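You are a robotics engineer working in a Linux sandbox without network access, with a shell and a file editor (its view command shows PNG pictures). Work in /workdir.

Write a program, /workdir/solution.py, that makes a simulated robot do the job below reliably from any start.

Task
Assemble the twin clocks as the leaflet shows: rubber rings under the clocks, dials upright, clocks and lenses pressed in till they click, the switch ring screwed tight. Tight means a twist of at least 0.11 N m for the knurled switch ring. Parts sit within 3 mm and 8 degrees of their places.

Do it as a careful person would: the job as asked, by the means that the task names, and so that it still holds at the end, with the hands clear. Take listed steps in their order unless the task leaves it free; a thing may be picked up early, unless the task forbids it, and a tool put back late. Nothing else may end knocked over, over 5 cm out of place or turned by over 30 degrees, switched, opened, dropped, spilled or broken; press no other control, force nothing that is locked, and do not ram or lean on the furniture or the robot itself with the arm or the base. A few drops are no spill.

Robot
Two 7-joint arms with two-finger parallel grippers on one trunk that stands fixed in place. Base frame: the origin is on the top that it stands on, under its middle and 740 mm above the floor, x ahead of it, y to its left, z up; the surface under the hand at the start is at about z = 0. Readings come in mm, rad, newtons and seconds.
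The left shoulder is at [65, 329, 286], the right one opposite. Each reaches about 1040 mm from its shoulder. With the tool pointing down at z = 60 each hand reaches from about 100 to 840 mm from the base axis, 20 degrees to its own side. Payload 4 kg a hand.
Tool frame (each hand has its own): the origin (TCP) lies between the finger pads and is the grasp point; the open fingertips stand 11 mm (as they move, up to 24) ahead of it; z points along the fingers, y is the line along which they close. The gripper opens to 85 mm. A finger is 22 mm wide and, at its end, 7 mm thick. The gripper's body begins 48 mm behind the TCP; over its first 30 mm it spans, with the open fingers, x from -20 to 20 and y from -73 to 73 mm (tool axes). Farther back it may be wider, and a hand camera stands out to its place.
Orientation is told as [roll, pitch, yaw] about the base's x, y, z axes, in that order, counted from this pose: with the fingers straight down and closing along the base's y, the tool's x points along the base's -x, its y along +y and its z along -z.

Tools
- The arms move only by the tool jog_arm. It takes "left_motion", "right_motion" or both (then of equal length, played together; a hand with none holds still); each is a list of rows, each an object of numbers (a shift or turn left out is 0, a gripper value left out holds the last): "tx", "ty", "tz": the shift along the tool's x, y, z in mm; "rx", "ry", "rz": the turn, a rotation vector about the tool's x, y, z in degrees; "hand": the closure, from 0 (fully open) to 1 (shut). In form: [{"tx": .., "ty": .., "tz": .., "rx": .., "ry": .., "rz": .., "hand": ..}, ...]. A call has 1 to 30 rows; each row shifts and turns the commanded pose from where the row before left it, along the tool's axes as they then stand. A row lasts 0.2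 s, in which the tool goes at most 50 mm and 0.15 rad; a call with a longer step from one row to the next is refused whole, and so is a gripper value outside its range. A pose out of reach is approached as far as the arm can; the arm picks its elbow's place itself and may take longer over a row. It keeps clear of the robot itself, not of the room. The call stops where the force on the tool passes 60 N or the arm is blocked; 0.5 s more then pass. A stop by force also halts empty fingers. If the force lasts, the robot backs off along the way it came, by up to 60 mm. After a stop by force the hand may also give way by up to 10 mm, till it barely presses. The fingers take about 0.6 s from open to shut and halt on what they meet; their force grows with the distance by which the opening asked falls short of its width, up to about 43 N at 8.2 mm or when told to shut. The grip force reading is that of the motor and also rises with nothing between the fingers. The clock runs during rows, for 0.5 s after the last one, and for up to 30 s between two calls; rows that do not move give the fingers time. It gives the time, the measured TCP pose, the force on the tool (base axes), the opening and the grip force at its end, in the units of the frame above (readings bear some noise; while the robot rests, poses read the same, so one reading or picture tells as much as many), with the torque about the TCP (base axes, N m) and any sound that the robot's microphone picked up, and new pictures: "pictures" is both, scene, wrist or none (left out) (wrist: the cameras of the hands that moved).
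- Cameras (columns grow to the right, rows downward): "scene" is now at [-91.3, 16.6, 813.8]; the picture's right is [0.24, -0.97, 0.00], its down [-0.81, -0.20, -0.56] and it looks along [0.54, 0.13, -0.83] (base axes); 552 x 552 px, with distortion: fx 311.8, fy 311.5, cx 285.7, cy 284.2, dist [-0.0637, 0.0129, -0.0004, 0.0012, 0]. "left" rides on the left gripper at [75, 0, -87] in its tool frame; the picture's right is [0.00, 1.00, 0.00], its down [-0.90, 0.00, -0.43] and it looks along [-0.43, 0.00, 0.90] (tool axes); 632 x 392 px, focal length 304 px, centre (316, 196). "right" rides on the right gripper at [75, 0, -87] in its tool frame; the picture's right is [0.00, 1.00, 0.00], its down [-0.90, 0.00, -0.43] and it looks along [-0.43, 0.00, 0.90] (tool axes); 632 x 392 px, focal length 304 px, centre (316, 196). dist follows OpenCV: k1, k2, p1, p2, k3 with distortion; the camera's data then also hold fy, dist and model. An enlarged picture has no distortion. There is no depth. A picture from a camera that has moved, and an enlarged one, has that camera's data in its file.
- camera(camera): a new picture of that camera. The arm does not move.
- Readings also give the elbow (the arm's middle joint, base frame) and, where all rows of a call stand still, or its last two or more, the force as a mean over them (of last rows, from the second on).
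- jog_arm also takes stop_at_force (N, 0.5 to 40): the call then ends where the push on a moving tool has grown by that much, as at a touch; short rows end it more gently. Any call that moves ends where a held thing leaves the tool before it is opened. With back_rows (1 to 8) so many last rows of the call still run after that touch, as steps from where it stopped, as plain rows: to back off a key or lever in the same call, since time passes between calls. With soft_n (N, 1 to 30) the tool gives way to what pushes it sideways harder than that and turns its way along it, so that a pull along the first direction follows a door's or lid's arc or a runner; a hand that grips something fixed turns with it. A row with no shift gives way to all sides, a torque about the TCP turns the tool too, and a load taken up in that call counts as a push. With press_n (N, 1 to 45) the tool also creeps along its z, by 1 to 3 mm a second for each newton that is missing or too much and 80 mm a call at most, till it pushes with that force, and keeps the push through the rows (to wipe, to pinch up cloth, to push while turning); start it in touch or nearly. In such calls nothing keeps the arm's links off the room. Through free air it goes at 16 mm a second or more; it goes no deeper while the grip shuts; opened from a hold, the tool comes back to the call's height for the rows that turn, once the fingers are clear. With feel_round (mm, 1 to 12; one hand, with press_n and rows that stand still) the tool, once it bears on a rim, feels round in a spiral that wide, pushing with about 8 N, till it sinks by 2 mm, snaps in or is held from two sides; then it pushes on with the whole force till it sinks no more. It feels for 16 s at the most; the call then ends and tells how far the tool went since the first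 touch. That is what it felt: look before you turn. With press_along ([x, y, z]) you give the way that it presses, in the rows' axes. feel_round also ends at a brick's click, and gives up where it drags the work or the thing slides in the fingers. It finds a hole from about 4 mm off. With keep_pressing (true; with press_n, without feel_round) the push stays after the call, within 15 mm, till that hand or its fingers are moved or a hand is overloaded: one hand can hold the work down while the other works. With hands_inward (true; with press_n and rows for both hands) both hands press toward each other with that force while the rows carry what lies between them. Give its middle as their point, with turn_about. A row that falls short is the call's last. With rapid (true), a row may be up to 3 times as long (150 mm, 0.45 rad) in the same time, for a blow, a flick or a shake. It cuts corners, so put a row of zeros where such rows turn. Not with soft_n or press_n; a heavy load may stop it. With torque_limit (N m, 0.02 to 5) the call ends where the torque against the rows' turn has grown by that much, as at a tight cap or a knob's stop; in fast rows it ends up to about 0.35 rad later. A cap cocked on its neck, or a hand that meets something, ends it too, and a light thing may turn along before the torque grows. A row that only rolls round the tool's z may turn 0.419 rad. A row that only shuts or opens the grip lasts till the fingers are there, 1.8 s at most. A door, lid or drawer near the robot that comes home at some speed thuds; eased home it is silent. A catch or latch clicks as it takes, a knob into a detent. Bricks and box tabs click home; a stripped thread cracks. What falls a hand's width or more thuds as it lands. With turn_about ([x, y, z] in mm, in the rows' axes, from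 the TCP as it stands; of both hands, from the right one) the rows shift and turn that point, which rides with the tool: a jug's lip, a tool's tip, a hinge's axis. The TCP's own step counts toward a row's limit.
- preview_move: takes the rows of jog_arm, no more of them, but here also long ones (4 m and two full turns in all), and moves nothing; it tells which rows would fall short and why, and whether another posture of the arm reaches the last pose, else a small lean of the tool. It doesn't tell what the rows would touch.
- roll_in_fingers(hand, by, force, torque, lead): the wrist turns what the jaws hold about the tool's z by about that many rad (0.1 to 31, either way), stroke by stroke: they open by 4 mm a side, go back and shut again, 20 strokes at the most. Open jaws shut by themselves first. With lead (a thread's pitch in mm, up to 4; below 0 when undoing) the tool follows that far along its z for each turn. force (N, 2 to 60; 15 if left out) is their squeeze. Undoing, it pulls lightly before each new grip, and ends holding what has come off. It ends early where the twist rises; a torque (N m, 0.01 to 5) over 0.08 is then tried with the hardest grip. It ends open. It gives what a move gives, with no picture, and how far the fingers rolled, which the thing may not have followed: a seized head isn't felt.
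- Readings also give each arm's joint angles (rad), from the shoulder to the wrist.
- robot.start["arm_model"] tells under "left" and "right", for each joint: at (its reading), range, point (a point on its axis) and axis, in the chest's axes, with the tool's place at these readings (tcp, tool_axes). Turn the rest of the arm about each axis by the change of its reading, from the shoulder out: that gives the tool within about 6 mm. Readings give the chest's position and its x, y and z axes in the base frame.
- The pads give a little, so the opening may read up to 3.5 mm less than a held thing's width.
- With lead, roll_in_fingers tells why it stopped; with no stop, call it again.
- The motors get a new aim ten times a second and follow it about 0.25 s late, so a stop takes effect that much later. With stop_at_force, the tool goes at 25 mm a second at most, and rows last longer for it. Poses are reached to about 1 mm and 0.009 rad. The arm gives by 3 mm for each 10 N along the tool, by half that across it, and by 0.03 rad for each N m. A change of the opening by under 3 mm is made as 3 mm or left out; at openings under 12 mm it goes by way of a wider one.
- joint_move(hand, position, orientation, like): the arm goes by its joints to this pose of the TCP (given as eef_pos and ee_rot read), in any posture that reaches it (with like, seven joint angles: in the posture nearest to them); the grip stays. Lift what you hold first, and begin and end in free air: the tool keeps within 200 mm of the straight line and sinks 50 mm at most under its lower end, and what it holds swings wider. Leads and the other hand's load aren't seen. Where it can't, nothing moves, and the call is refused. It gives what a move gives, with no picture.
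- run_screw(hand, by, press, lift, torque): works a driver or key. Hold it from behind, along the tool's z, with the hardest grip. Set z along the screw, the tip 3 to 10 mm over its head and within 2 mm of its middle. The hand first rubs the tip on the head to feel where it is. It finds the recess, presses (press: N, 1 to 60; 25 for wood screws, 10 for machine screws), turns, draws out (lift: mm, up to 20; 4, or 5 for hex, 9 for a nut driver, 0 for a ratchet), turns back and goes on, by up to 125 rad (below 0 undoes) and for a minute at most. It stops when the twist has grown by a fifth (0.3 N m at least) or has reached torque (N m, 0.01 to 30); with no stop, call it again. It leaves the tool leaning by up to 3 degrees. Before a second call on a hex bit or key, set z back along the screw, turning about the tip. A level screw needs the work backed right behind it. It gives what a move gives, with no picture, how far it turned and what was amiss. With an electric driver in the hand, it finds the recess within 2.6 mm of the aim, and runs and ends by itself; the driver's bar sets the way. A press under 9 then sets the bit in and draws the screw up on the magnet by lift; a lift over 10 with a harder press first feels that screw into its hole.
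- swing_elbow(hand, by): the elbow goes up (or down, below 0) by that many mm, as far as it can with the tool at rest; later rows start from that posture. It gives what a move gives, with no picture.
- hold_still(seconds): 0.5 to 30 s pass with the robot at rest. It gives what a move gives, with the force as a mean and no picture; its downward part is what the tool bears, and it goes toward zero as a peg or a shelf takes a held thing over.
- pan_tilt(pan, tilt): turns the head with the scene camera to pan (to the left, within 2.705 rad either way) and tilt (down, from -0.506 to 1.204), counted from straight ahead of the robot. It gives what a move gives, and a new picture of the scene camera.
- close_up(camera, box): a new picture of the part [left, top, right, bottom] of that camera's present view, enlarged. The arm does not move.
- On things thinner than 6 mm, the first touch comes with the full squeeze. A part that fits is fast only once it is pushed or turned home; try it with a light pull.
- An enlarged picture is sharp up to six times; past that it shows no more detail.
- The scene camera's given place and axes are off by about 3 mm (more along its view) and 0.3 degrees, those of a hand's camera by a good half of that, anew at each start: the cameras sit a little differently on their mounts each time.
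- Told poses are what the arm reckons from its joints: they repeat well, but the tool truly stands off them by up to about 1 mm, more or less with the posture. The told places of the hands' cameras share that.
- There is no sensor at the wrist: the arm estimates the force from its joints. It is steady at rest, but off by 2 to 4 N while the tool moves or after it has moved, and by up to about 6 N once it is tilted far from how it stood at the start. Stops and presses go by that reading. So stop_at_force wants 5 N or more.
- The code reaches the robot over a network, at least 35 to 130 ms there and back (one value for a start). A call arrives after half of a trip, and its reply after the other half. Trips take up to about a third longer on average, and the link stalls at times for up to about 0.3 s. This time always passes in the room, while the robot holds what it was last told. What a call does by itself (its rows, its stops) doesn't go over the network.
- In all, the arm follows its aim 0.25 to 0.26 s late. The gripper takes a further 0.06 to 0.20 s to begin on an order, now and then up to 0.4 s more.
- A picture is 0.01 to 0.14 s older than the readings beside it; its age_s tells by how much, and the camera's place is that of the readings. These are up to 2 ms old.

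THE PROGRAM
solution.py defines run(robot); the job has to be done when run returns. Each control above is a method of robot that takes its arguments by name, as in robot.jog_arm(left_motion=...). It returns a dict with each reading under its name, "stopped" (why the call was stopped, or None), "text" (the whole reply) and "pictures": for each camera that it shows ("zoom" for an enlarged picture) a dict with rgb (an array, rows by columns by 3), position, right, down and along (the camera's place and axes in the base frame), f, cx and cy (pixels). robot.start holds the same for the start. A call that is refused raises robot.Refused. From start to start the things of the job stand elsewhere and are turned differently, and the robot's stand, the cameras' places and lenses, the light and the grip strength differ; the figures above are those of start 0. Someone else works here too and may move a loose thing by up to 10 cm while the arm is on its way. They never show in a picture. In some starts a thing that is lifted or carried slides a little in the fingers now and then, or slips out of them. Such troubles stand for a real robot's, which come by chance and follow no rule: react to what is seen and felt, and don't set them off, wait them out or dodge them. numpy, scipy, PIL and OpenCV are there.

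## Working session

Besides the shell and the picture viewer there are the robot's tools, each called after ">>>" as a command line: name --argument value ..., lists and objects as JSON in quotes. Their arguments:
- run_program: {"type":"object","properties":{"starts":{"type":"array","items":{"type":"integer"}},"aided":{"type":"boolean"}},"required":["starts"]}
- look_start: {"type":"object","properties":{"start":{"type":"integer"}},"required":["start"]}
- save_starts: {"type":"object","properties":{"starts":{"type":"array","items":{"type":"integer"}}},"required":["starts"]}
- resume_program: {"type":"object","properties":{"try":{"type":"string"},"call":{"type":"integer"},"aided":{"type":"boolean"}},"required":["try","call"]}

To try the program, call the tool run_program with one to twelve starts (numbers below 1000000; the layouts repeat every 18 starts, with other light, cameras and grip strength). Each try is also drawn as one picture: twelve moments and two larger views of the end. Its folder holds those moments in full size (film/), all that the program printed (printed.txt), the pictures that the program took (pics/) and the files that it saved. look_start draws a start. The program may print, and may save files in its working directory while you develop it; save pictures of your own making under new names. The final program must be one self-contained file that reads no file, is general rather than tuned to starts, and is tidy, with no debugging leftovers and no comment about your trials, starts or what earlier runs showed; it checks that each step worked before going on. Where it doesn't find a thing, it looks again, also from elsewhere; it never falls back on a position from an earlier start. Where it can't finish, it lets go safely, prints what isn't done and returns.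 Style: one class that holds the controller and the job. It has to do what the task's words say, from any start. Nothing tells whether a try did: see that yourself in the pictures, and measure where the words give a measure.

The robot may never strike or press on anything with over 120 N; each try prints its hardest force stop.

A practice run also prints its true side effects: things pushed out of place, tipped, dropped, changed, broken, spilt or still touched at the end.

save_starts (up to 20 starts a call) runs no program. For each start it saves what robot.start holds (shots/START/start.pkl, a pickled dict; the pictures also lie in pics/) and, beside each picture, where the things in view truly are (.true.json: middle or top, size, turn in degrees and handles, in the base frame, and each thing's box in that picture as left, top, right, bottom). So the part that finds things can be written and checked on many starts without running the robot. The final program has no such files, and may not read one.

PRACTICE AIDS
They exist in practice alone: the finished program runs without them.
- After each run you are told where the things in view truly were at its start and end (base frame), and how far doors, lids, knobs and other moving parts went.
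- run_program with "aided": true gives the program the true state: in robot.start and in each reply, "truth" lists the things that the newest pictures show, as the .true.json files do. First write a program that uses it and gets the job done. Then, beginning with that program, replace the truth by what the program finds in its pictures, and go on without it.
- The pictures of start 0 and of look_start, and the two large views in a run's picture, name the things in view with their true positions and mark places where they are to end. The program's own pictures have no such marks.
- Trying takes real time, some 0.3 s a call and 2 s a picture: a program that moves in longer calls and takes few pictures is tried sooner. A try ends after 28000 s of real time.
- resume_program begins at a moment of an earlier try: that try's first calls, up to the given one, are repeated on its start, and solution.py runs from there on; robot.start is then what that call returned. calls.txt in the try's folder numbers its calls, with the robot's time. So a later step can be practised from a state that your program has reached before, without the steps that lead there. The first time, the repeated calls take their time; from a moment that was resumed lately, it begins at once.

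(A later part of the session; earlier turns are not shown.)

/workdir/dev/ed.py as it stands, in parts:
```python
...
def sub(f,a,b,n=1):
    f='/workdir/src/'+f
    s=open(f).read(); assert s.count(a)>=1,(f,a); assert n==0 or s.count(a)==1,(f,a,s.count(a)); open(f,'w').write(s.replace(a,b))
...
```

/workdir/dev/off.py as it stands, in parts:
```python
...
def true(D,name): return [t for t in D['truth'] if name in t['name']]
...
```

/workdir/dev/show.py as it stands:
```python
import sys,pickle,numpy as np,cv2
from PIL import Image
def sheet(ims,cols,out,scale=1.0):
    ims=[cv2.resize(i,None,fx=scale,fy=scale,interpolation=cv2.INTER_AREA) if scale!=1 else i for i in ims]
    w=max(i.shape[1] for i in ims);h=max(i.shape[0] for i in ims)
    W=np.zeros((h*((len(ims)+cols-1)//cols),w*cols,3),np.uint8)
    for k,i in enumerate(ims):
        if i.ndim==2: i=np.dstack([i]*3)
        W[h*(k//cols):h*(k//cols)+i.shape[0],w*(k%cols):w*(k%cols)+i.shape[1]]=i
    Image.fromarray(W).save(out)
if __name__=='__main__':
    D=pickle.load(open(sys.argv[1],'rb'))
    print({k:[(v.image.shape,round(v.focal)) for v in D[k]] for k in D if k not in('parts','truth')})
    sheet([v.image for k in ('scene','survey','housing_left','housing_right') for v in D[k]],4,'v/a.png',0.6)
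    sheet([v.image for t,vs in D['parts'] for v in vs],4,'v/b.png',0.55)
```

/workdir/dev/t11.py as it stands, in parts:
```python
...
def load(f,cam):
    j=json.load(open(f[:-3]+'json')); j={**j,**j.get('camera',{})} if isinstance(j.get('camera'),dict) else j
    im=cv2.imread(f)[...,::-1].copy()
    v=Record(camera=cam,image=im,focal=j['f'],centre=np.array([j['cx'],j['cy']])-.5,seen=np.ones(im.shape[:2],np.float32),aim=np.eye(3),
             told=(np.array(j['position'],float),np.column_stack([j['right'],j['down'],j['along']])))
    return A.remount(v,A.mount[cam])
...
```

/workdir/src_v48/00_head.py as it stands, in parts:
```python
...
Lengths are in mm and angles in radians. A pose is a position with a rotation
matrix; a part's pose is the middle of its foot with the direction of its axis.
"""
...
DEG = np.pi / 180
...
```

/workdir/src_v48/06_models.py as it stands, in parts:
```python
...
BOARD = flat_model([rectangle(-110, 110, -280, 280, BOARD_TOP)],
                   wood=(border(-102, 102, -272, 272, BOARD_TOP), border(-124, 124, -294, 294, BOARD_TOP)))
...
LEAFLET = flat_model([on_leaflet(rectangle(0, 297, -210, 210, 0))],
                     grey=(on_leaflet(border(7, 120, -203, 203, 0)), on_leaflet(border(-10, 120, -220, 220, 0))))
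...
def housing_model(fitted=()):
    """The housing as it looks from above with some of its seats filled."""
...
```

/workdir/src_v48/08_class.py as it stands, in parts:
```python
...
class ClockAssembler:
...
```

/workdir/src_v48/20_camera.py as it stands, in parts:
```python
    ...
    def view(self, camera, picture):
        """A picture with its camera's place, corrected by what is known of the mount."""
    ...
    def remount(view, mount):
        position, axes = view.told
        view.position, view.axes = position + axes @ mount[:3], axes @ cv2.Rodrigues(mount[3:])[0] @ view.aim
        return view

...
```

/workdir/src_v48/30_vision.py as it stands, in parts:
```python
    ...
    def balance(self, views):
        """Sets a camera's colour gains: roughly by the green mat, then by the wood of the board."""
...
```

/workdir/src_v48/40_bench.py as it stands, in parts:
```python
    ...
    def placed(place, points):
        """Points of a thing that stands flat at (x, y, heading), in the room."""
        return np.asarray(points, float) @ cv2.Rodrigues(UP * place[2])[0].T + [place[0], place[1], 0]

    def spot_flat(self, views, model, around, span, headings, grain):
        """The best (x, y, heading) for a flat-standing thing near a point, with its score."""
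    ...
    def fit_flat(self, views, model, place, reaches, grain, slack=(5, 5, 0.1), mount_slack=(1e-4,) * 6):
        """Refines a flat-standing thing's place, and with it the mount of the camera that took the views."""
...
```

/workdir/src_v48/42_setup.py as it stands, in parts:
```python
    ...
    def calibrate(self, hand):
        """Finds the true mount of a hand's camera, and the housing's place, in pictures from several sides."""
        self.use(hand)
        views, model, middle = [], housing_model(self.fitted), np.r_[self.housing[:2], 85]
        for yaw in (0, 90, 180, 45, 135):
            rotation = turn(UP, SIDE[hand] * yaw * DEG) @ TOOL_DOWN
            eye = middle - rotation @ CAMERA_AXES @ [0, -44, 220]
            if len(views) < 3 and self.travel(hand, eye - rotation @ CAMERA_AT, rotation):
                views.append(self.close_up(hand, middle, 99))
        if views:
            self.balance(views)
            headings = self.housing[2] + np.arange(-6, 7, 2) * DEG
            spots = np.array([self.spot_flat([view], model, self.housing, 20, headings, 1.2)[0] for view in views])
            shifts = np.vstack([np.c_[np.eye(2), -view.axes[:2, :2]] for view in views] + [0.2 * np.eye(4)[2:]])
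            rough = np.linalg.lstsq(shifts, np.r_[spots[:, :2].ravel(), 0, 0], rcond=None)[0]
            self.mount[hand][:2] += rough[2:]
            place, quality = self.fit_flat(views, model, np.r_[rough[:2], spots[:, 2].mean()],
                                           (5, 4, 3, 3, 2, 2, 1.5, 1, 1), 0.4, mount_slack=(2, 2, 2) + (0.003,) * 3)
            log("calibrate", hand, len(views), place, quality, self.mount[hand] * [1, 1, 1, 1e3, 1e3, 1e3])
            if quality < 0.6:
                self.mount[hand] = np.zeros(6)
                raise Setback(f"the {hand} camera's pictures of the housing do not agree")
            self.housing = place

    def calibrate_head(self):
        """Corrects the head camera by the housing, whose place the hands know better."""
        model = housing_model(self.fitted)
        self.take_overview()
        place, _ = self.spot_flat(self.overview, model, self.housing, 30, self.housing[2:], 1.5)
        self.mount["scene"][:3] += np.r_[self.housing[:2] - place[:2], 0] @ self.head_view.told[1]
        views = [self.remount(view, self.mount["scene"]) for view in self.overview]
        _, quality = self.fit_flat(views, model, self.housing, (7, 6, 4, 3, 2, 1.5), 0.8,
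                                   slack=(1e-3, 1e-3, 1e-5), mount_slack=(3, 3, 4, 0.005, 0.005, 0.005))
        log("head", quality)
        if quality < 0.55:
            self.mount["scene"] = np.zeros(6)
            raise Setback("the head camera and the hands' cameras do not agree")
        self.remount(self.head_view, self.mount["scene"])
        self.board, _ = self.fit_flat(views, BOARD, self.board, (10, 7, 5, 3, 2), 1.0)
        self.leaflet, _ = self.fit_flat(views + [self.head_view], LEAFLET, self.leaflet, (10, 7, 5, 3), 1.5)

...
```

```bash
cd /workdir/dev; cat > t23.py <<'E'
from off import *
import json,re
def pic(f):
    J=json.load(open(f[:-4]+'.json')); J['rgb']=cv2.imread(f)[...,::-1]; return J
def truth(L,name):
    for cam in ('scene','left','right'):
        for t in json.load(open(f'/workdir/shots/{L}/pics/000_{cam}.true.json'))['things']:
            if name in t['name']: return np.r_[t['centre'][:2],(t['yaw']+90)*DEG]
    return np.full(3,np.nan)
runs=sorted(glob.glob('/workdir/runs/04[1-48]_*'))[int(sys.argv[1])::2]
for run in runs:
    s=int(run.split('start')[1]); L=s%18
    F=sorted(glob.glob(run+'/pics/*.png'),key=lambda f:int(f.split('/')[-1].split('_')[0]))
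    scene=[f for f in F if f.endswith('scene.png')][1]
    Z=[]
    for f in F:
        if f.endswith('zoom.png'):
            J=json.load(open(f[:-4]+'.json'))
            if J['position'][2]>700: Z.append(f)
            if len(Z)==4: break
    A=ClockAssembler(Fake); A.head_view=A.view('scene',pic(scene)); A.balance([A.head_view])
    board,sc=A.spot_flat([A.head_view],BOARD,(300,60),200,np.arange(-30,31,3)*DEG,4)
    leaf,_=A.spot_flat([A.head_view],LEAFLET,A.placed(board,[190,0,0]),200,board[2]+np.arange(-24,25,3)*DEG,4)
    H=truth(L,'housing'); B=truth(L,'board'); Lf=truth(L,'leaflet'); model=housing_model()
    ov=[A.view('scene',pic(f)) for f in Z[2:4]]
    place,_=A.spot_flat(ov,model,H,30,H[2:],1.5); shift=np.r_[H[:2]-place[:2],0]
    A.mount['scene'][:3]+=shift@A.head_view.told[1]
    views=[A.remount(v,A.mount['scene']) for v in ov]
    _,q=A.fit_flat(views,model,H,(7,6,4,3,2,1.5),0.8,slack=(1e-3,1e-3,1e-5),mount_slack=(3,3,4,.005,.005,.005))
    A.remount(A.head_view,A.mount['scene'])
    k=np.array([1,1,57.3]); out=[]
    for sh in (0,1):
        b,qb=A.fit_flat(views,BOARD,board+sh*shift,(10,7,5,3,2),1.0)
        l,ql=A.fit_flat(views+[A.head_view],LEAFLET,leaf+sh*shift,(10,7,5,3),1.5)
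        out+=[((b-B)*k).round(1),round(qb,2),(((l-Lf)*k)@np.diag([1,1,1])).round(0),round(ql,2)]
    print(s,L,shift[:2].round(),'|',*out[:4],'|',*out[4:],flush=True)
E
(python t23.py 0 > /tmp/a0.txt 2>&1 & python t23.py 1 > /tmp/a1.txt 2>&1; wait); sort -k2,2n /tmp/a0.txt /tmp/a1.txt | tr -s ' '
```

```text
1008 0 [ 8. -3.] | [-0.5 0.1 0.1] 0.8 [-94. -3. -0.] 0.75 | [-0.4 0.1 0.1] 0.81 [-94. -3. -0.] 0.75
40014 0 [4. 6.] | [-0.4 -0.1 -0. ] 0.81 [-94. -4. -0.] 0.74 | [-0.5 -0.1 -0. ] 0.81 [-94. -4. -0.] 0.73
77004 0 [-2. 3.] | [-0.1 -0.3 -0.1] 0.81 [-92. -4. -0.] 0.74 | [-0.2 -0.3 -0.1] 0.82 [-92. -4. -0.] 0.73
90000 0 [3. 3.] | [-0.2 -0.1 -0. ] 0.81 [-93. -3. -0.] 0.69 | [-0.2 -0. -0. ] 0.81 [-93. -3. -0.] 0.7
1009 1 [0. 2.] | [-0.2 0. 0. ] 0.8 [-93. 1. 0.] 0.65 | [-0.2 0.1 0. ] 0.81 [-93. 1. 0.] 0.65
77005 1 [-3. 0.] | [-0.4 -0.2 0. ] 0.79 [-92. 0. 0.] 0.73 | [-0.4 -0.2 -0. ] 0.79 [-92. 0. 0.] 0.72
90001 1 [ 2. -4.] | [-0.6 0.4 0. ] 0.8 [-93. 1. 0.] 0.64 | [-0.6 0.4 0. ] 0.8 [-93. 0. 0.] 0.64
1010 2 [-3. -2.] | [-0. -0.3 -0. ] 0.8 [-92. 7. 0.] 0.73 | [-0. -0.3 -0. ] 0.78 [-92. 7. 0.] 0.71
40016 2 [8. 2.] | [-0.4 0.2 0. ] 0.82 [-94. 8. 0.] 0.73 | [-0.4 0.1 0. ] 0.82 [-94. 8. 0.] 0.72
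77006 2 [-3. 3.] | [-0.3 -0.3 -0. ] 0.79 [-92. 7. 0.] 0.74 | [-0.3 -0.3 -0. ] 0.8 [-92. 7. 0.] 0.74
90002 2 [14. 4.] | [-14.1 -0.4 -0. ] 0.55 [-95. 7. 0.] 0.72 | [-0.8 -0.4 0. ] 0.81 [-95. 7. 0.] 0.73
1011 3 [-4. 2.] | [-0.2 -0.4 -0.1] 0.8 [-84. -5. 3.] 0.43 | [-0.2 -0.4 -0. ] 0.81 [-92. -2. 0.] 0.7
77007 3 [-2. 3.] | [-0.4 -0.3 -0. ] 0.8 [-93. -2. 0.] 0.71 | [-0.5 -0.2 -0.1] 0.8 [-93. -2. 0.] 0.69
90003 3 [4. 2.] | [-0.3 0.2 -0. ] 0.79 [-93. -1. 0.] 0.72 | [-0.3 0.2 -0. ] 0.79 [-93. -1. 0.] 0.73
1012 4 [3. 3.] | [-0.4 -0.4 -0. ] 0.8 [-92. -5. -1.] 0.7 | [-0.4 -0.4 -0. ] 0.79 [-92. -5. -1.] 0.69
40018 4 [0. 0.] | [-0.4 0.3 0. ] 0.8 [-93. -5. -1.] 0.66 | [-0.5 0.3 0. ] 0.8 [-93. -5. -1.] 0.66
77008 4 [6. 0.] | [-0.4 -0.2 -0.1] 0.78 [-93. -6. -1.] 0.72 | [-0.4 -0.1 -0. ] 0.79 [-93. -5. -1.] 0.71
90004 4 [ 4. -3.] | [-0.5 0.3 -0. ] 0.8 [-93. -5. -1.] 0.68 | [-0.5 0.3 -0. ] 0.79 [-93. -5. -1.] 0.68
1013 5 [6. 0.] | [-0.3 -0. -0. ] 0.82 [-93. 5. -0.] 0.71 | [-0.4 -0.1 -0. ] 0.83 [-93. 5. -0.] 0.71
40019 5 [ 3. -3.] | [-0.6 0.6 -0. ] 0.83 [-93. 5. -0.] 0.72 | [-0.6 0.5 -0. ] 0.82 [-93. 5. -0.] 0.72
77009 5 [4. 0.] | [-0.4 0.1 -0. ] 0.81 [-93. 4. -0.] 0.63 | [-0.4 0.1 -0. ] 0.81 [-93. 4. -0.] 0.63
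90005 5 [-3. 0.] | [-0.5 0. -0. ] 0.81 [-93. 5. -0.] 0.65 | [-0.5 0. -0. ] 0.81 [-93. 5. -0.] 0.66
1014 6 [ 0. -2.] | [-0.5 0.5 0.2] 0.86 [-94. -9. 0.] 0.7 | [-0.5 0.5 0.2] 0.86 [-94. -9. 0.] 0.69
77010 6 [4. 3.] | [-1.1 -0. 0.2] 0.86 [-95. -10. 0.] 0.73 | [-1. -0.1 0.2] 0.87 [-95. -10. 0.] 0.72
90006 6 [ 0. -3.] | [-0.1 0.8 0.1] 0.87 [-93. -10. 0.] 0.67 | [-0.1 0.7 0.2] 0.87 [-93. -10. 0.] 0.69
1015 7 [4. 0.] | [-0.2 0.1 -0. ] 0.8 [-94. -2. -0.] 0.74 | [-0.2 0.1 -0. ] 0.79 [-94. -2. 0.] 0.72
77011 7 [0. 2.] | [-0. -0.1 -0.1] 0.83 [-92. -2. 0.] 0.73 | [-0. -0.1 -0. ] 0.81 [-93. -2. 0.] 0.72
90007 7 [-6. 2.] | [-0.2 -0.2 0. ] 0.83 [-91. -5. 1.] 0.53 | [-0.3 -0.2 0. ] 0.81 [-93. -2. 0.] 0.64
1016 8 [-6. -3.] | [-0.3 0.3 0. ] 0.81 [-93. -6. -0.] 0.69 | [-0.3 0.3 0. ] 0.81 [-93. -7. -0.] 0.65
40022 8 [2. 3.] | [-0.1 -0.3 -0. ] 0.79 [-93. -7. -0.] 0.77 | [-0.1 -0.2 -0. ] 0.8 [-93. -7. -0.] 0.74
77012 8 [-3. -4.] | [-0.1 0.6 -0.1] 0.81 [-93. -7. -0.] 0.73 | [-0.1 0.5 -0.1] 0.8 [-93. -7. -0.] 0.72
90008 8 [-4. 2.] | [-0.1 0.1 -0. ] 0.8 [-93. -7. -0.] 0.65 | [-0.2 0. -0. ] 0.8 [-93. -6. -0.] 0.67
1017 9 [-2. -3.] | [-0.2 0.3 -0. ] 0.79 [-93. 8. 0.] 0.67 | [-0.3 0.3 -0. ] 0.79 [-93. 8. 0.] 0.69
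40023 9 [-3. 4.] | [-0.1 -0.3 -0.1] 0.77 [-92. 8. 0.] 0.73 | [-0.1 -0.3 -0.1] 0.78 [-92. 8. 0.] 0.7
77013 9 [0. 4.] | [-0.4 -0.4 0. ] 0.82 [-93. 8. 0.] 0.68 | [-0.5 -0.5 0. ] 0.8 [-93. 8. 0.] 0.68
1018 10 [2. 0.] | [-0.3 0.2 -0. ] 0.84 [-94. 2. 0.] 0.71 | [-0.3 0.2 -0. ] 0.84 [-94. 3. 0.] 0.7
77014 10 [3. 0.] | [-0.5 -0.1 0.1] 0.84 [-94. 3. 0.] 0.71 | [-0.5 -0.2 0.1] 0.83 [-94. 3. 0.] 0.71
1019 11 [-3. 2.] | [-0.1 -0.3 -0.1] 0.8 [-89. 2. -2.] 0.42 | [-0.1 -0.2 -0.1] 0.8 [-93. -3. -0.] 0.59
77015 11 [-2. 0.] | [-0.2 0.1 -0. ] 0.78 [-88. 3. -2.] 0.35 | [-0.3 0.1 -0. ] 0.78 [-93. -2. -0.] 0.63
1020 12 [2. 4.] | [-0.5 -0.6 0.1] 0.82 [-93. -7. -0.] 0.67 | [-0.5 -0.6 0.1] 0.82 [-93. -7. -0.] 0.66
77016 12 [-4. -2.] | [-0.1 0.2 0. ] 0.81 [-92. -7. -0.] 0.69 | [-0.1 0.2 0. ] 0.8 [-92. -7. -0.] 0.66
1021 13 [ 2. -2.] | [-0.5 0.1 0.1] 0.79 [-94. 1. 0.] 0.67 | [-0.5 0.1 0.1] 0.79 [-94. 1. 0.] 0.71
77017 13 [-2. 2.] | [-0.4 -0.2 0. ] 0.79 [-93. 1. 0.] 0.68 | [-0.5 -0.2 0. ] 0.79 [-94. 1. 0.] 0.73
1022 14 [-8. -3.] | [ 0. 0.2 -0.1] 0.84 [-76. -9. -0.] 0.5 | [-0. 0.2 -0.1] 0.81 [-92. -12. -0.] 0.7
77018 14 [ 3. -2.] | [-0.5 0.2 -0. ] 0.85 [-93. -12. -0.] 0.7 | [-0.5 0.3 -0. ] 0.85 [-93. -12. -0.] 0.69
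1023 15 [-3. 0.] | [-0.5 0.1 -0. ] 0.8 [-93. 1. -0.] 0.7 | [-0.5 0. -0. ] 0.8 [-93. 1. -0.] 0.69
77019 15 [9. 3.] | [-0.6 -0.2 0. ] 0.81 [-94. 0. -0.] 0.7 | [-0.6 -0.3 0. ] 0.81 [-94. 0. -0.] 0.72
1024 16 [4. 0.] | [-0.4 -0.2 -0. ] 0.84 [-93. -3. 0.] 0.72 | [-0.4 -0.2 -0. ] 0.83 [-93. -3. 0.] 0.72
77020 16 [6. 0.] | [-0.4 -0.4 0. ] 0.83 [-94. -3. 0.] 0.73 | [-0.4 -0.4 0. ] 0.83 [-94. -3. 0.] 0.73
1025 17 [ 2. -6.] | [-0.6 0.7 -0.1] 0.8 [-94. -2. 0.] 0.59 | [-0.6 0.7 -0.1] 0.8 [-94. -2. 0.] 0.6
77021 17 [ 2. -2.] | [-0.2 0.2 -0. ] 0.78 [-93. -2. 0.] 0.72 | [-0.2 0.2 -0. ] 0.79 [-93. -2. 0.] 0.71
```

```bash
cd /workdir; python - <<'E'
import sys; sys.path.insert(0,'/workdir/dev')
from ed import sub
sub('42_setup.py','''        self.mount["scene"][:3] += np.r_[self.housing[:2] - place[:2], 0] @ self.head_view.told[1]
''','''        shift = np.r_[self.housing[:2] - place[:2], 0]
        self.mount["scene"][:3] += shift @ self.head_view.told[1]
''')
sub('42_setup.py','BOARD, self.board, (10, 7, 5, 3, 2), 1.0)','BOARD, self.board + shift, (10, 7, 5, 3, 2), 1.0)')
sub('42_setup.py','LEAFLET, self.leaflet, (10, 7, 5, 3), 1.5)','LEAFLET, self.leaflet + shift, (10, 7, 5, 3), 1.5)')
sub('42_setup.py','model, self.housing, 20, headings, 1.2)','model, self.housing, 28, headings, 1.2)')
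sub('42_setup.py','''"""Corrects the head camera by the housing, whose place the hands know better."""''','''"""Corrects the head camera, and what it has found, by the housing, whose place the hands know better."""''')
sub('00_head.py',"a part's pose is the middle of its foot with the direction of its axis.","a part's pose is its middle with the direction of its axis.")
E
sed -i 's/^PRESET, LAST = .*/PRESET, LAST = 0, 0/' src/90_debug.py; python final.py; cp solution.py final_v50.py; cp -r src src_v50; cd dev; python at.py 048_start90000 520 600 280 all
```

```text
2011 lines; long: []
debug left: []
attrs never read: set()
(840, 1400, 3)
```

View /workdir/v/a.png

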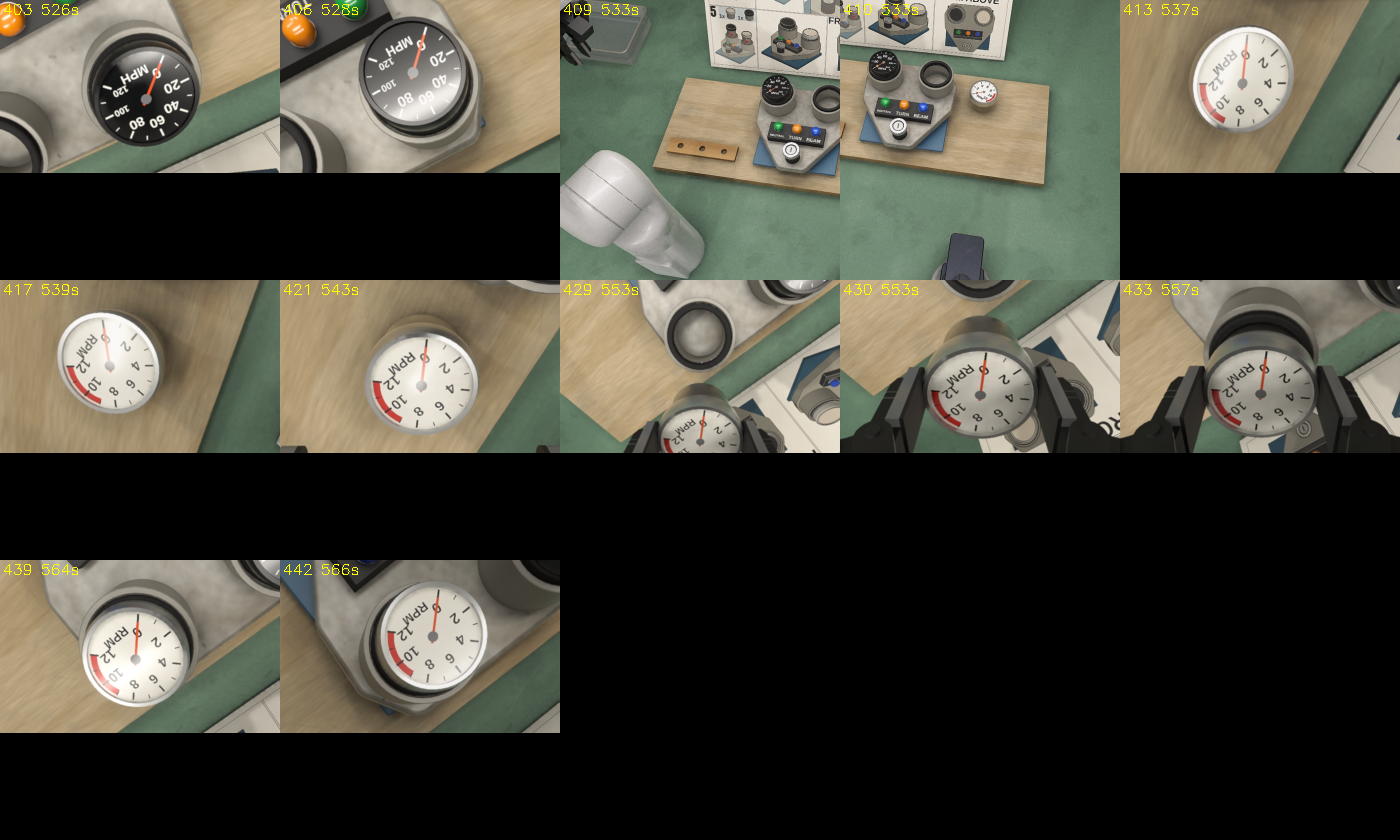

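>>> run_program --starts '[90009,90010,90011,90012,90013,90014,90015,90016,90017]'

```text
start 90009: the program ran to its end; ended at 551 s after 419 calls; force stops 0; side effects: none; picture: runs/050_start90009/film.png
truly, at the start (base frame, mm): clock housing middle [269.0, 150.0, 59.0], turned -90.0 degrees; rubber mounting ring middle [311.0, 385.0, 24.0], turned -90.0 degrees; rubber mounting ring middle [311.0, 293.0, 24.0], turned -90.0 degrees; green lamp lens middle [185.0, 342.0, 30.0], turned -169.0 degrees; orange lamp lens middle [211.0, 295.0, 30.0], turned -90.0 degrees; blue lamp lens middle [211.0, 385.0, 30.0], turned -90.0 degrees; black speedometer middle [316.0, -75.0, 42.0], turned -70.0 degrees; white rev counter middle [409.0, 10.0, 31.0], turned -180.0 degrees; knurled switch ring middle [216.0, -30.0, 23.0], turned -90.0 degrees; clocks leaflet middle [549.0, 163.0, 133.0], turned -96.0 degrees; clock parts board middle [271.0, 150.0, 13.0], turned -90.0 degrees; water tub middle [466.0, 650.0, 28.0], turned -90.0 degrees
truly, at the end (base frame, mm): clock housing middle [269.0, 150.0, 59.0], turned -90.0 degrees; rubber mounting ring middle [319.0, 200.0, 100.0], turned -91.0 degrees; rubber mounting ring middle [320.0, 101.0, 100.0], turned -90.0 degrees; green lamp lens middle [253.0, 186.0, 79.0], turned -169.0 degrees; orange lamp lens middle [253.0, 150.0, 79.0], turned -180.0 degrees; blue lamp lens middle [253.0, 114.0, 79.0], turned 111.0 degrees; black speedometer middle [319.0, 200.0, 95.0], turned -90.0 degrees; white rev counter middle [319.0, 100.0, 95.0], turned -89.0 degrees; knurled switch ring middle [202.0, 150.0, 91.0], turned -118.0 degrees; water tub middle [466.0, 650.0, 28.0], turned -90.0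 degrees; yellow duster middle [309.0, -393.0, 22.0], its own corners [[368.0, -370.0, 5.0], [415.0, -434.0, 17.0], [259.0, -335.0, 43.0], [304.0, -303.0, 1.0]], 20% lying open; clock parts board middle [271.0, 150.0, 13.0], turned -90.0 degrees; clocks leaflet middle [549.0, 163.0, 133.0], turned -96.0 degrees
The twin clocks are assembled.

start 90010: the program ran to its end; ended at 450 s after 308 calls; force stops 0; side effects: none; picture: runs/050_start90010/film.png
truly, at the start (base frame, mm): clock housing middle [269.0, 0.0, 59.0], turned -90.0 degrees; rubber mounting ring middle [335.0, 246.0, 24.0], turned -84.0 degrees; rubber mounting ring middle [370.0, 154.0, 24.0], turned -42.0 degrees; green lamp lens middle [211.0, 190.0, 30.0], turned -90.0 degrees; orange lamp lens middle [253.0, 185.0, 30.0], turned -151.0 degrees; blue lamp lens middle [139.0, 237.0, 12.0], turned 73.0 degrees; black speedometer middle [316.0, -225.0, 42.0], turned -70.0 degrees; white rev counter middle [316.0, -145.0, 42.0], turned -115.0 degrees; knurled switch ring middle [216.0, -180.0, 23.0], turned -90.0 degrees; clocks leaflet middle [531.0, 28.0, 133.0], turned -92.0 degrees; clock parts board middle [271.0, 0.0, 13.0], turned -90.0 degrees; water tub middle [466.0, 500.0, 28.0], turned -90.0 degrees
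truly, at the end (base frame, mm): clock housing middle [269.0, 0.0, 59.0], turned -90.0 degrees; rubber mounting ring middle [319.0, 50.0, 100.0], turned -53.0 degrees; rubber mounting ring middle [319.0, -50.0, 100.0], turned -41.0 degrees; green lamp lens middle [253.0, 36.0, 79.0], turned 180.0 degrees; orange lamp lens middle [253.0, 0.0, 79.0], turned 117.0 degrees; blue lamp lens middle [253.0, -36.0, 79.0], turned 72.0 degrees; black speedometer middle [319.0, 50.0, 95.0], turned -89.0 degrees; white rev counter middle [319.0, -50.0, 95.0], turned -89.0 degrees; knurled switch ring middle [202.0, 0.0, 91.0], turned -63.0 degrees; yellow duster middle [309.0, -543.0, 22.0], its own corners [[368.0, -520.0, 5.0], [415.0, -584.0, 17.0], [259.0, -485.0, 43.0], [304.0, -453.0, 1.0]], 20% lying open; water tub middle [466.0, 500.0, 28.0], turned -90.0 degrees
The twin clocks are assembled.

start 90011: the program ran to its end; ended at 550 s after 387 calls; force stops 0; side effects: none; picture: runs/050_start90011/film.png
truly, at the start (base frame, mm): clock housing middle [319.0, 150.0, 59.0], turned -90.0 degrees; rubber mounting ring middle [361.0, 385.0, 24.0], turned -90.0 degrees; rubber mounting ring middle [438.0, 362.0, 20.0], turned -172.0 degrees; green lamp lens middle [291.0, 356.0, 30.0], turned 75.0 degrees; orange lamp lens middle [298.0, 299.0, 30.0], turned -62.0 degrees; blue lamp lens middle [149.0, 353.0, 9.0], turned 99.0 degrees; black speedometer middle [379.0, -97.0, 42.0], turned -84.0 degrees; white rev counter middle [366.0, 5.0, 42.0], turned -115.0 degrees; knurled switch ring middle [266.0, -30.0, 23.0], turned -90.0 degrees; clocks leaflet middle [569.0, 42.0, 133.0], turned -88.0 degrees; clock parts board middle [321.0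, 150.0, 13.0], turned -90.0 degrees
truly, at the end (base frame, mm): clock housing middle [319.0, 150.0, 59.0], turned -90.0 degrees; rubber mounting ring middle [370.0, 200.0, 100.0], turned -89.0 degrees; rubber mounting ring middle [369.0, 100.0, 100.0], turned -113.0 degrees; green lamp lens middle [303.0, 186.0, 79.0], turned 70.0 degrees; orange lamp lens middle [303.0, 150.0, 79.0], turned -152.0 degrees; blue lamp lens middle [303.0, 114.0, 79.0], turned -61.0 degrees; black speedometer middle [369.0, 200.0, 95.0], turned -91.0 degrees; white rev counter middle [369.0, 100.0, 95.0], turned -90.0 degrees; knurled switch ring middle [252.0, 150.0, 91.0], turned -117.0 degrees; yellow duster middle [359.0, -393.0, 22.0], its own corners [[418.0, -370.0, 5.0], [465.0, -434.0, 17.0], [309.0, -335.0, 43.0], [354.0, -303.0, 1.0]], 20% lying open; water tub middle [516.0, 650.0, 28.0], turned -90.0 degrees; clock parts board middle [321.0, 150.0, 13.0], turned -90.0 degrees
The twin clocks are assembled.

start 90012: the program ran to its end; ended at 634 s after 404 calls; force stops 0; side effects: none; picture: runs/050_start90012/film.png
truly, at the start (base frame, mm): clock housing middle [269.0, 50.0, 59.0], turned -90.0 degrees; rubber mounting ring middle [311.0, 285.0, 24.0], turned -90.0 degrees; rubber mounting ring middle [357.0, 198.0, 24.0], turned -106.0 degrees; green lamp lens middle [253.0, 232.0, 30.0], turned -126.0 degrees; orange lamp lens middle [41.0, 271.0, 9.0], turned -124.0 degrees; blue lamp lens middle [131.0, 284.0, 12.0], turned 42.0 degrees; black speedometer middle [271.0, -198.0, 42.0], turned -69.0 degrees; white rev counter middle [316.0, -95.0, 42.0], turned -115.0 degrees; knurled switch ring middle [216.0, -130.0,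 23.0], turned -90.0 degrees; clocks leaflet middle [546.0, 42.0, 133.0], turned -85.0 degrees; water tub middle [466.0, 550.0, 28.0], turned -90.0 degrees; clock parts board middle [271.0, 50.0, 13.0], turned -90.0 degrees
truly, at the end (base frame, mm): clock housing middle [269.0, 50.0, 59.0], turned -90.0 degrees; rubber mounting ring middle [319.0, 101.0, 100.0], turned -91.0 degrees; rubber mounting ring middle [319.0, 1.0, 100.0], turned -107.0 degrees; green lamp lens middle [253.0, 86.0, 79.0], turned 145.0 degrees; orange lamp lens middle [253.0, 50.0, 79.0], turned 115.0 degrees; blue lamp lens middle [253.0, 14.0, 79.0], turned 52.0 degrees; black speedometer middle [319.0, 100.0, 95.0], turned -88.0 degrees; white rev counter middle [319.0, 0.0, 95.0], turned -90.0 degrees; knurled switch ring middle [202.0, 50.0, 91.0], turned -58.0 degrees; yellow duster middle [309.0, -493.0, 22.0], its own corners [[368.0, -470.0, 5.0], [415.0, -534.0, 17.0], [259.0, -435.0, 43.0], [304.0, -403.0, 1.0]], 20% lying open; water tub middle [466.0, 550.0, 28.0], turned -90.0 degrees
The twin clocks are assembled.

start 90013: the program ran to its end; ended at 483 s after 334 calls; force stops 0; side effects: none; picture: runs/050_start90013/film.png
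truly, at the start (base frame, mm): clock housing middle [319.0, 50.0, 59.0], turned -90.0 degrees; rubber mounting ring middle [361.0, 285.0, 24.0], turned -90.0 degrees; rubber mounting ring middle [441.0, 258.0, 19.0], turned 97.0 degrees; green lamp lens middle [298.0, 252.0, 30.0], turned 151.0 degrees; orange lamp lens middle [215.0, 241.0, 30.0], turned 46.0 degrees; blue lamp lens middle [261.0, 285.0, 30.0], turned -90.0 degrees; black speedometer middle [312.0, -199.0, 42.0], turned -129.0 degrees; white rev counter middle [366.0, -95.0, 42.0], turned -115.0 degrees; knurled switch ring middle [266.0, -130.0, 23.0], turned -90.0 degrees; clocks leaflet middle [598.0, 73.0, 133.0], turned -91.0 degrees; clock parts board middle [321.0, 50.0, 13.0], turned -90.0 degrees; water tub middle [516.0, 550.0, 28.0], turned -90.0 degrees
truly, at the end (base frame, mm): clock housing middle [319.0, 50.0, 59.0], turned -90.0 degrees; rubber mounting ring middle [369.0, 100.0, 100.0], turned -90.0 degrees; rubber mounting ring middle [369.0, 0.0, 100.0], turned 101.0 degrees; green lamp lens middle [303.0, 86.0, 79.0], turned 62.0 degrees; orange lamp lens middle [303.0, 50.0, 79.0], turned -45.0 degrees; blue lamp lens middle [303.0, 14.0, 79.0], turned -121.0 degrees; black speedometer middle [369.0, 100.0, 95.0], turned -90.0 degrees; white rev counter middle [369.0, 0.0, 95.0], turned -90.0 degrees; knurled switch ring middle [252.0, 50.0, 91.0], turned -63.0 degrees; yellow duster middle [359.0, -493.0, 22.0], its own corners [[418.0, -470.0, 5.0], [465.0, -534.0, 17.0], [309.0, -435.0, 43.0], [354.0, -403.0, 1.0]], 20% lying open; water tub middle [516.0, 550.0, 28.0], turned -90.0 degrees
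The twin clocks are assembled.

start 90014: the program ran to its end; ended at 453 s after 308 calls; force stops 0; side effects: none; picture: runs/050_start90014/film.png
truly, at the start (base frame, mm): clock housing middle [269.0, 50.0, 59.0], turned -90.0 degrees; rubber mounting ring middle [278.0, 297.0, 24.0], turned -8.0 degrees; rubber mounting ring middle [311.0, 193.0, 24.0], turned -90.0 degrees; green lamp lens middle [169.0, 211.0, 30.0], turned 70.0 degrees; orange lamp lens middle [211.0, 195.0, 30.0], turned -90.0 degrees; blue lamp lens middle [187.0, 291.0, 30.0], turned 26.0 degrees; black speedometer middle [316.0, -175.0, 42.0], turned -70.0 degrees; white rev counter middle [316.0, -95.0, 42.0], turned -115.0 degrees; knurled switch ring middle [216.0, -130.0, 23.0], turned -90.0 degrees; clocks leaflet middle [527.0, -56.0, 133.0], turned -82.0 degrees; clock parts board middle [271.0, 50.0, 13.0], turned -90.0 degrees
truly, at the end (base frame, mm): clock housing middle [269.0, 50.0, 59.0], turned -90.0 degrees; rubber mounting ring middle [319.0, 101.0, 100.0], turned -36.0 degrees; rubber mounting ring middle [319.0, 0.0, 100.0], turned -90.0 degrees; green lamp lens middle [253.0, 86.0, 79.0], turned -20.0 degrees; orange lamp lens middle [253.0, 50.0, 79.0], turned -178.0 degrees; blue lamp lens middle [253.0, 14.0, 79.0], turned 26.0 degrees; black speedometer middle [319.0, 100.0, 95.0], turned -89.0 degrees; white rev counter middle [319.0, 0.0, 95.0], turned -90.0 degrees; knurled switch ring middle [202.0, 50.0, 91.0], turned -61.0 degrees; yellow duster middle [309.0, -493.0, 22.0], its own corners [[368.0, -470.0, 5.0], [415.0, -534.0, 17.0], [259.0, -435.0, 43.0], [304.0, -403.0, 1.0]], 20% lying open; water tub middle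 [466.0, 550.0, 28.0], turned -90.0 degrees
The twin clocks are assembled.

start 90015: the program ran to its end; ended at 693 s after 468 calls; force stops 0; side effects: none; picture: runs/050_start90015/film.png
truly, at the start (base frame, mm): clock housing middle [319.0, 50.0, 59.0], turned -90.0 degrees; rubber mounting ring middle [341.0, 299.0, 24.0], turned 155.0 degrees; rubber mounting ring middle [386.0, 210.0, 24.0], turned -5.0 degrees; green lamp lens middle [301.0, 219.0, 30.0], turned 8.0 degrees; orange lamp lens middle [149.0, 230.0, 12.0], turned -140.0 degrees; blue lamp lens middle [261.0, 285.0, 30.0], turned -90.0 degrees; black speedometer middle [387.0, -201.0, 42.0], turned -178.0 degrees; white rev counter middle [463.0, -102.0, 26.0], turned -105.0 degrees; knurled switch ring middle [266.0, -130.0, 23.0], turned -90.0 degrees; clocks leaflet middle [586.0, 142.0, 133.0], turned -91.0 degrees; clock parts board middle [321.0, 50.0, 13.0], turned -90.0 degrees; water tub middle [516.0, 550.0, 28.0], turned -90.0 degrees
truly, at the end (base frame, mm): clock housing middle [319.0, 50.0, 59.0], turned -90.0 degrees; rubber mounting ring middle [369.0, 101.0, 100.0], turned 6.0 degrees; rubber mounting ring middle [369.0, 1.0, 100.0], turned -32.0 degrees; green lamp lens middle [303.0, 86.0, 79.0], turned -80.0 degrees; orange lamp lens middle [303.0, 50.0, 79.0], turned 142.0 degrees; blue lamp lens middle [303.0, 14.0, 79.0], turned -120.0 degrees; black speedometer middle [369.0, 100.0, 95.0], turned -89.0 degrees; white rev counter middle [369.0, 0.0, 95.0], turned -90.0 degrees; knurled switch ring middle [252.0, 50.0, 91.0], turned -90.0 degrees; yellow duster middle [359.0, -493.0, 22.0], its own corners [[418.0, -470.0, 5.0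], [465.0, -534.0, 17.0], [309.0, -435.0, 43.0], [354.0, -403.0, 1.0]], 20% lying open; water tub middle [516.0, 550.0, 28.0], turned -90.0 degrees
The twin clocks are assembled.

start 90016: the program ran to its end; ended at 470 s after 332 calls; force stops 0; side effects: none; picture: runs/050_start90016/film.png
truly, at the start (base frame, mm): clock housing middle [319.0, 50.0, 59.0], turned -90.0 degrees; rubber mounting ring middle [422.0, 280.0, 24.0], turned 111.0 degrees; rubber mounting ring middle [361.0, 193.0, 24.0], turned -90.0 degrees; green lamp lens middle [261.0, 240.0, 30.0], turned -90.0 degrees; orange lamp lens middle [261.0, 195.0, 30.0], turned -90.0 degrees; blue lamp lens middle [200.0, 250.0, 12.0], turned -90.0 degrees; black speedometer middle [366.0, -175.0, 42.0], turned -70.0 degrees; white rev counter middle [366.0, -95.0, 42.0], turned -115.0 degrees; knurled switch ring middle [266.0, -130.0, 23.0], turned -90.0 degrees; clocks leaflet middle [586.0, 96.0, 133.0], turned -89.0 degrees; clock parts board middle [321.0, 50.0, 13.0], turned -90.0 degrees
truly, at the end (base frame, mm): clock housing middle [319.0, 50.0, 59.0], turned -90.0 degrees; rubber mounting ring middle [369.0, 0.0, 100.0], turned -158.0 degrees; rubber mounting ring middle [368.0, 100.0, 100.0], turned -30.0 degrees; green lamp lens middle [303.0, 86.0, 79.0], turned 180.0 degrees; orange lamp lens middle [303.0, 50.0, 79.0], turned 180.0 degrees; blue lamp lens middle [303.0, 14.0, 79.0], turned -92.0 degrees; black speedometer middle [369.0, 100.0, 95.0], turned -90.0 degrees; white rev counter middle [369.0, 0.0, 95.0], turned -90.0 degrees; knurled switch ring middle [252.0, 50.0, 91.0], turned -90.0 degrees; yellow duster middle [359.0, -493.0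, 22.0], its own corners [[418.0, -470.0, 5.0], [465.0, -534.0, 17.0], [309.0, -435.0, 43.0], [354.0, -403.0, 1.0]], 20% lying open; water tub middle [516.0, 550.0, 28.0], turned -90.0 degrees
The twin clocks are assembled.

start 90017: the program ran to its end; ended at 552 s after 461 calls; force stops 0; side effects: none; picture: runs/050_start90017/film.png
truly, at the start (base frame, mm): clock housing middle [315.0, 134.0, 59.0], turned -87.0 degrees; rubber mounting ring middle [346.0, 371.0, 24.0], turned -87.0 degrees; rubber mounting ring middle [425.0, 293.0, 21.0], turned 24.0 degrees; green lamp lens middle [275.0, 323.0, 30.0], turned -140.0 degrees; orange lamp lens middle [291.0, 278.0, 30.0], turned -177.0 degrees; blue lamp lens middle [164.0, 381.0, 12.0], turned -97.0 degrees; black speedometer middle [373.0, -89.0, 42.0], turned -67.0 degrees; white rev counter middle [369.0, -9.0, 42.0], turned -112.0 degrees; knurled switch ring middle [271.0, -48.0, 23.0], turned -87.0 degrees; clocks leaflet middle [580.0, 193.0, 133.0], turned -89.0 degrees; clock parts board middle [317.0, 134.0, 13.0], turned -87.0 degrees; water tub middle [516.0, 650.0, 28.0], turned -90.0 degrees
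truly, at the end (base frame, mm): clock housing middle [316.0, 134.0, 59.0], turned -87.0 degrees; rubber mounting ring middle [363.0, 187.0, 100.0], turned -87.0 degrees; rubber mounting ring middle [368.0, 86.0, 100.0], turned 14.0 degrees; green lamp lens middle [298.0, 169.0, 79.0], turned 160.0 degrees; orange lamp lens middle [300.0, 133.0, 79.0], turned 94.0 degrees; blue lamp lens middle [301.0, 97.0, 79.0], turned 15.0 degrees; black speedometer middle [363.0, 186.0, 95.0], turned -88.0 degrees; white rev counter middle [368.0, 86.0, 95.0], turned -87.0 degrees; knurled switch ring middle [249.0, 131.0, 91.0], turned -115.0 degrees; yellow duster middle [359.0, -393.0, 22.0], its own corners [[418.0, -370.0, 5.0], [465.0, -434.0, 17.0], [309.0, -335.0, 43.0], [354.0, -303.0, 1.0]], 20% lying open; water tub middle [516.0, 650.0, 28.0], turned -90.0 degrees; clocks leaflet middle [580.0, 193.0, 133.0], turned -89.0 degrees
The twin clocks are assembled.
```

```bash
cd /workdir; grep -c hold_still runs/050_*/calls.txt | tr '\n' ' '; cmp solution.py final_v50.py
```

```text
runs/050_start90009/calls.txt:0 runs/050_start90010/calls.txt:0 runs/050_start90011/calls.txt:0 runs/050_start90012/calls.txt:0 runs/050_start90013/calls.txt:0 runs/050_start90014/calls.txt:0 runs/050_start90015/calls.txt:2 runs/050_start90016/calls.txt:0 runs/050_start90017/calls.txt:0 
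```

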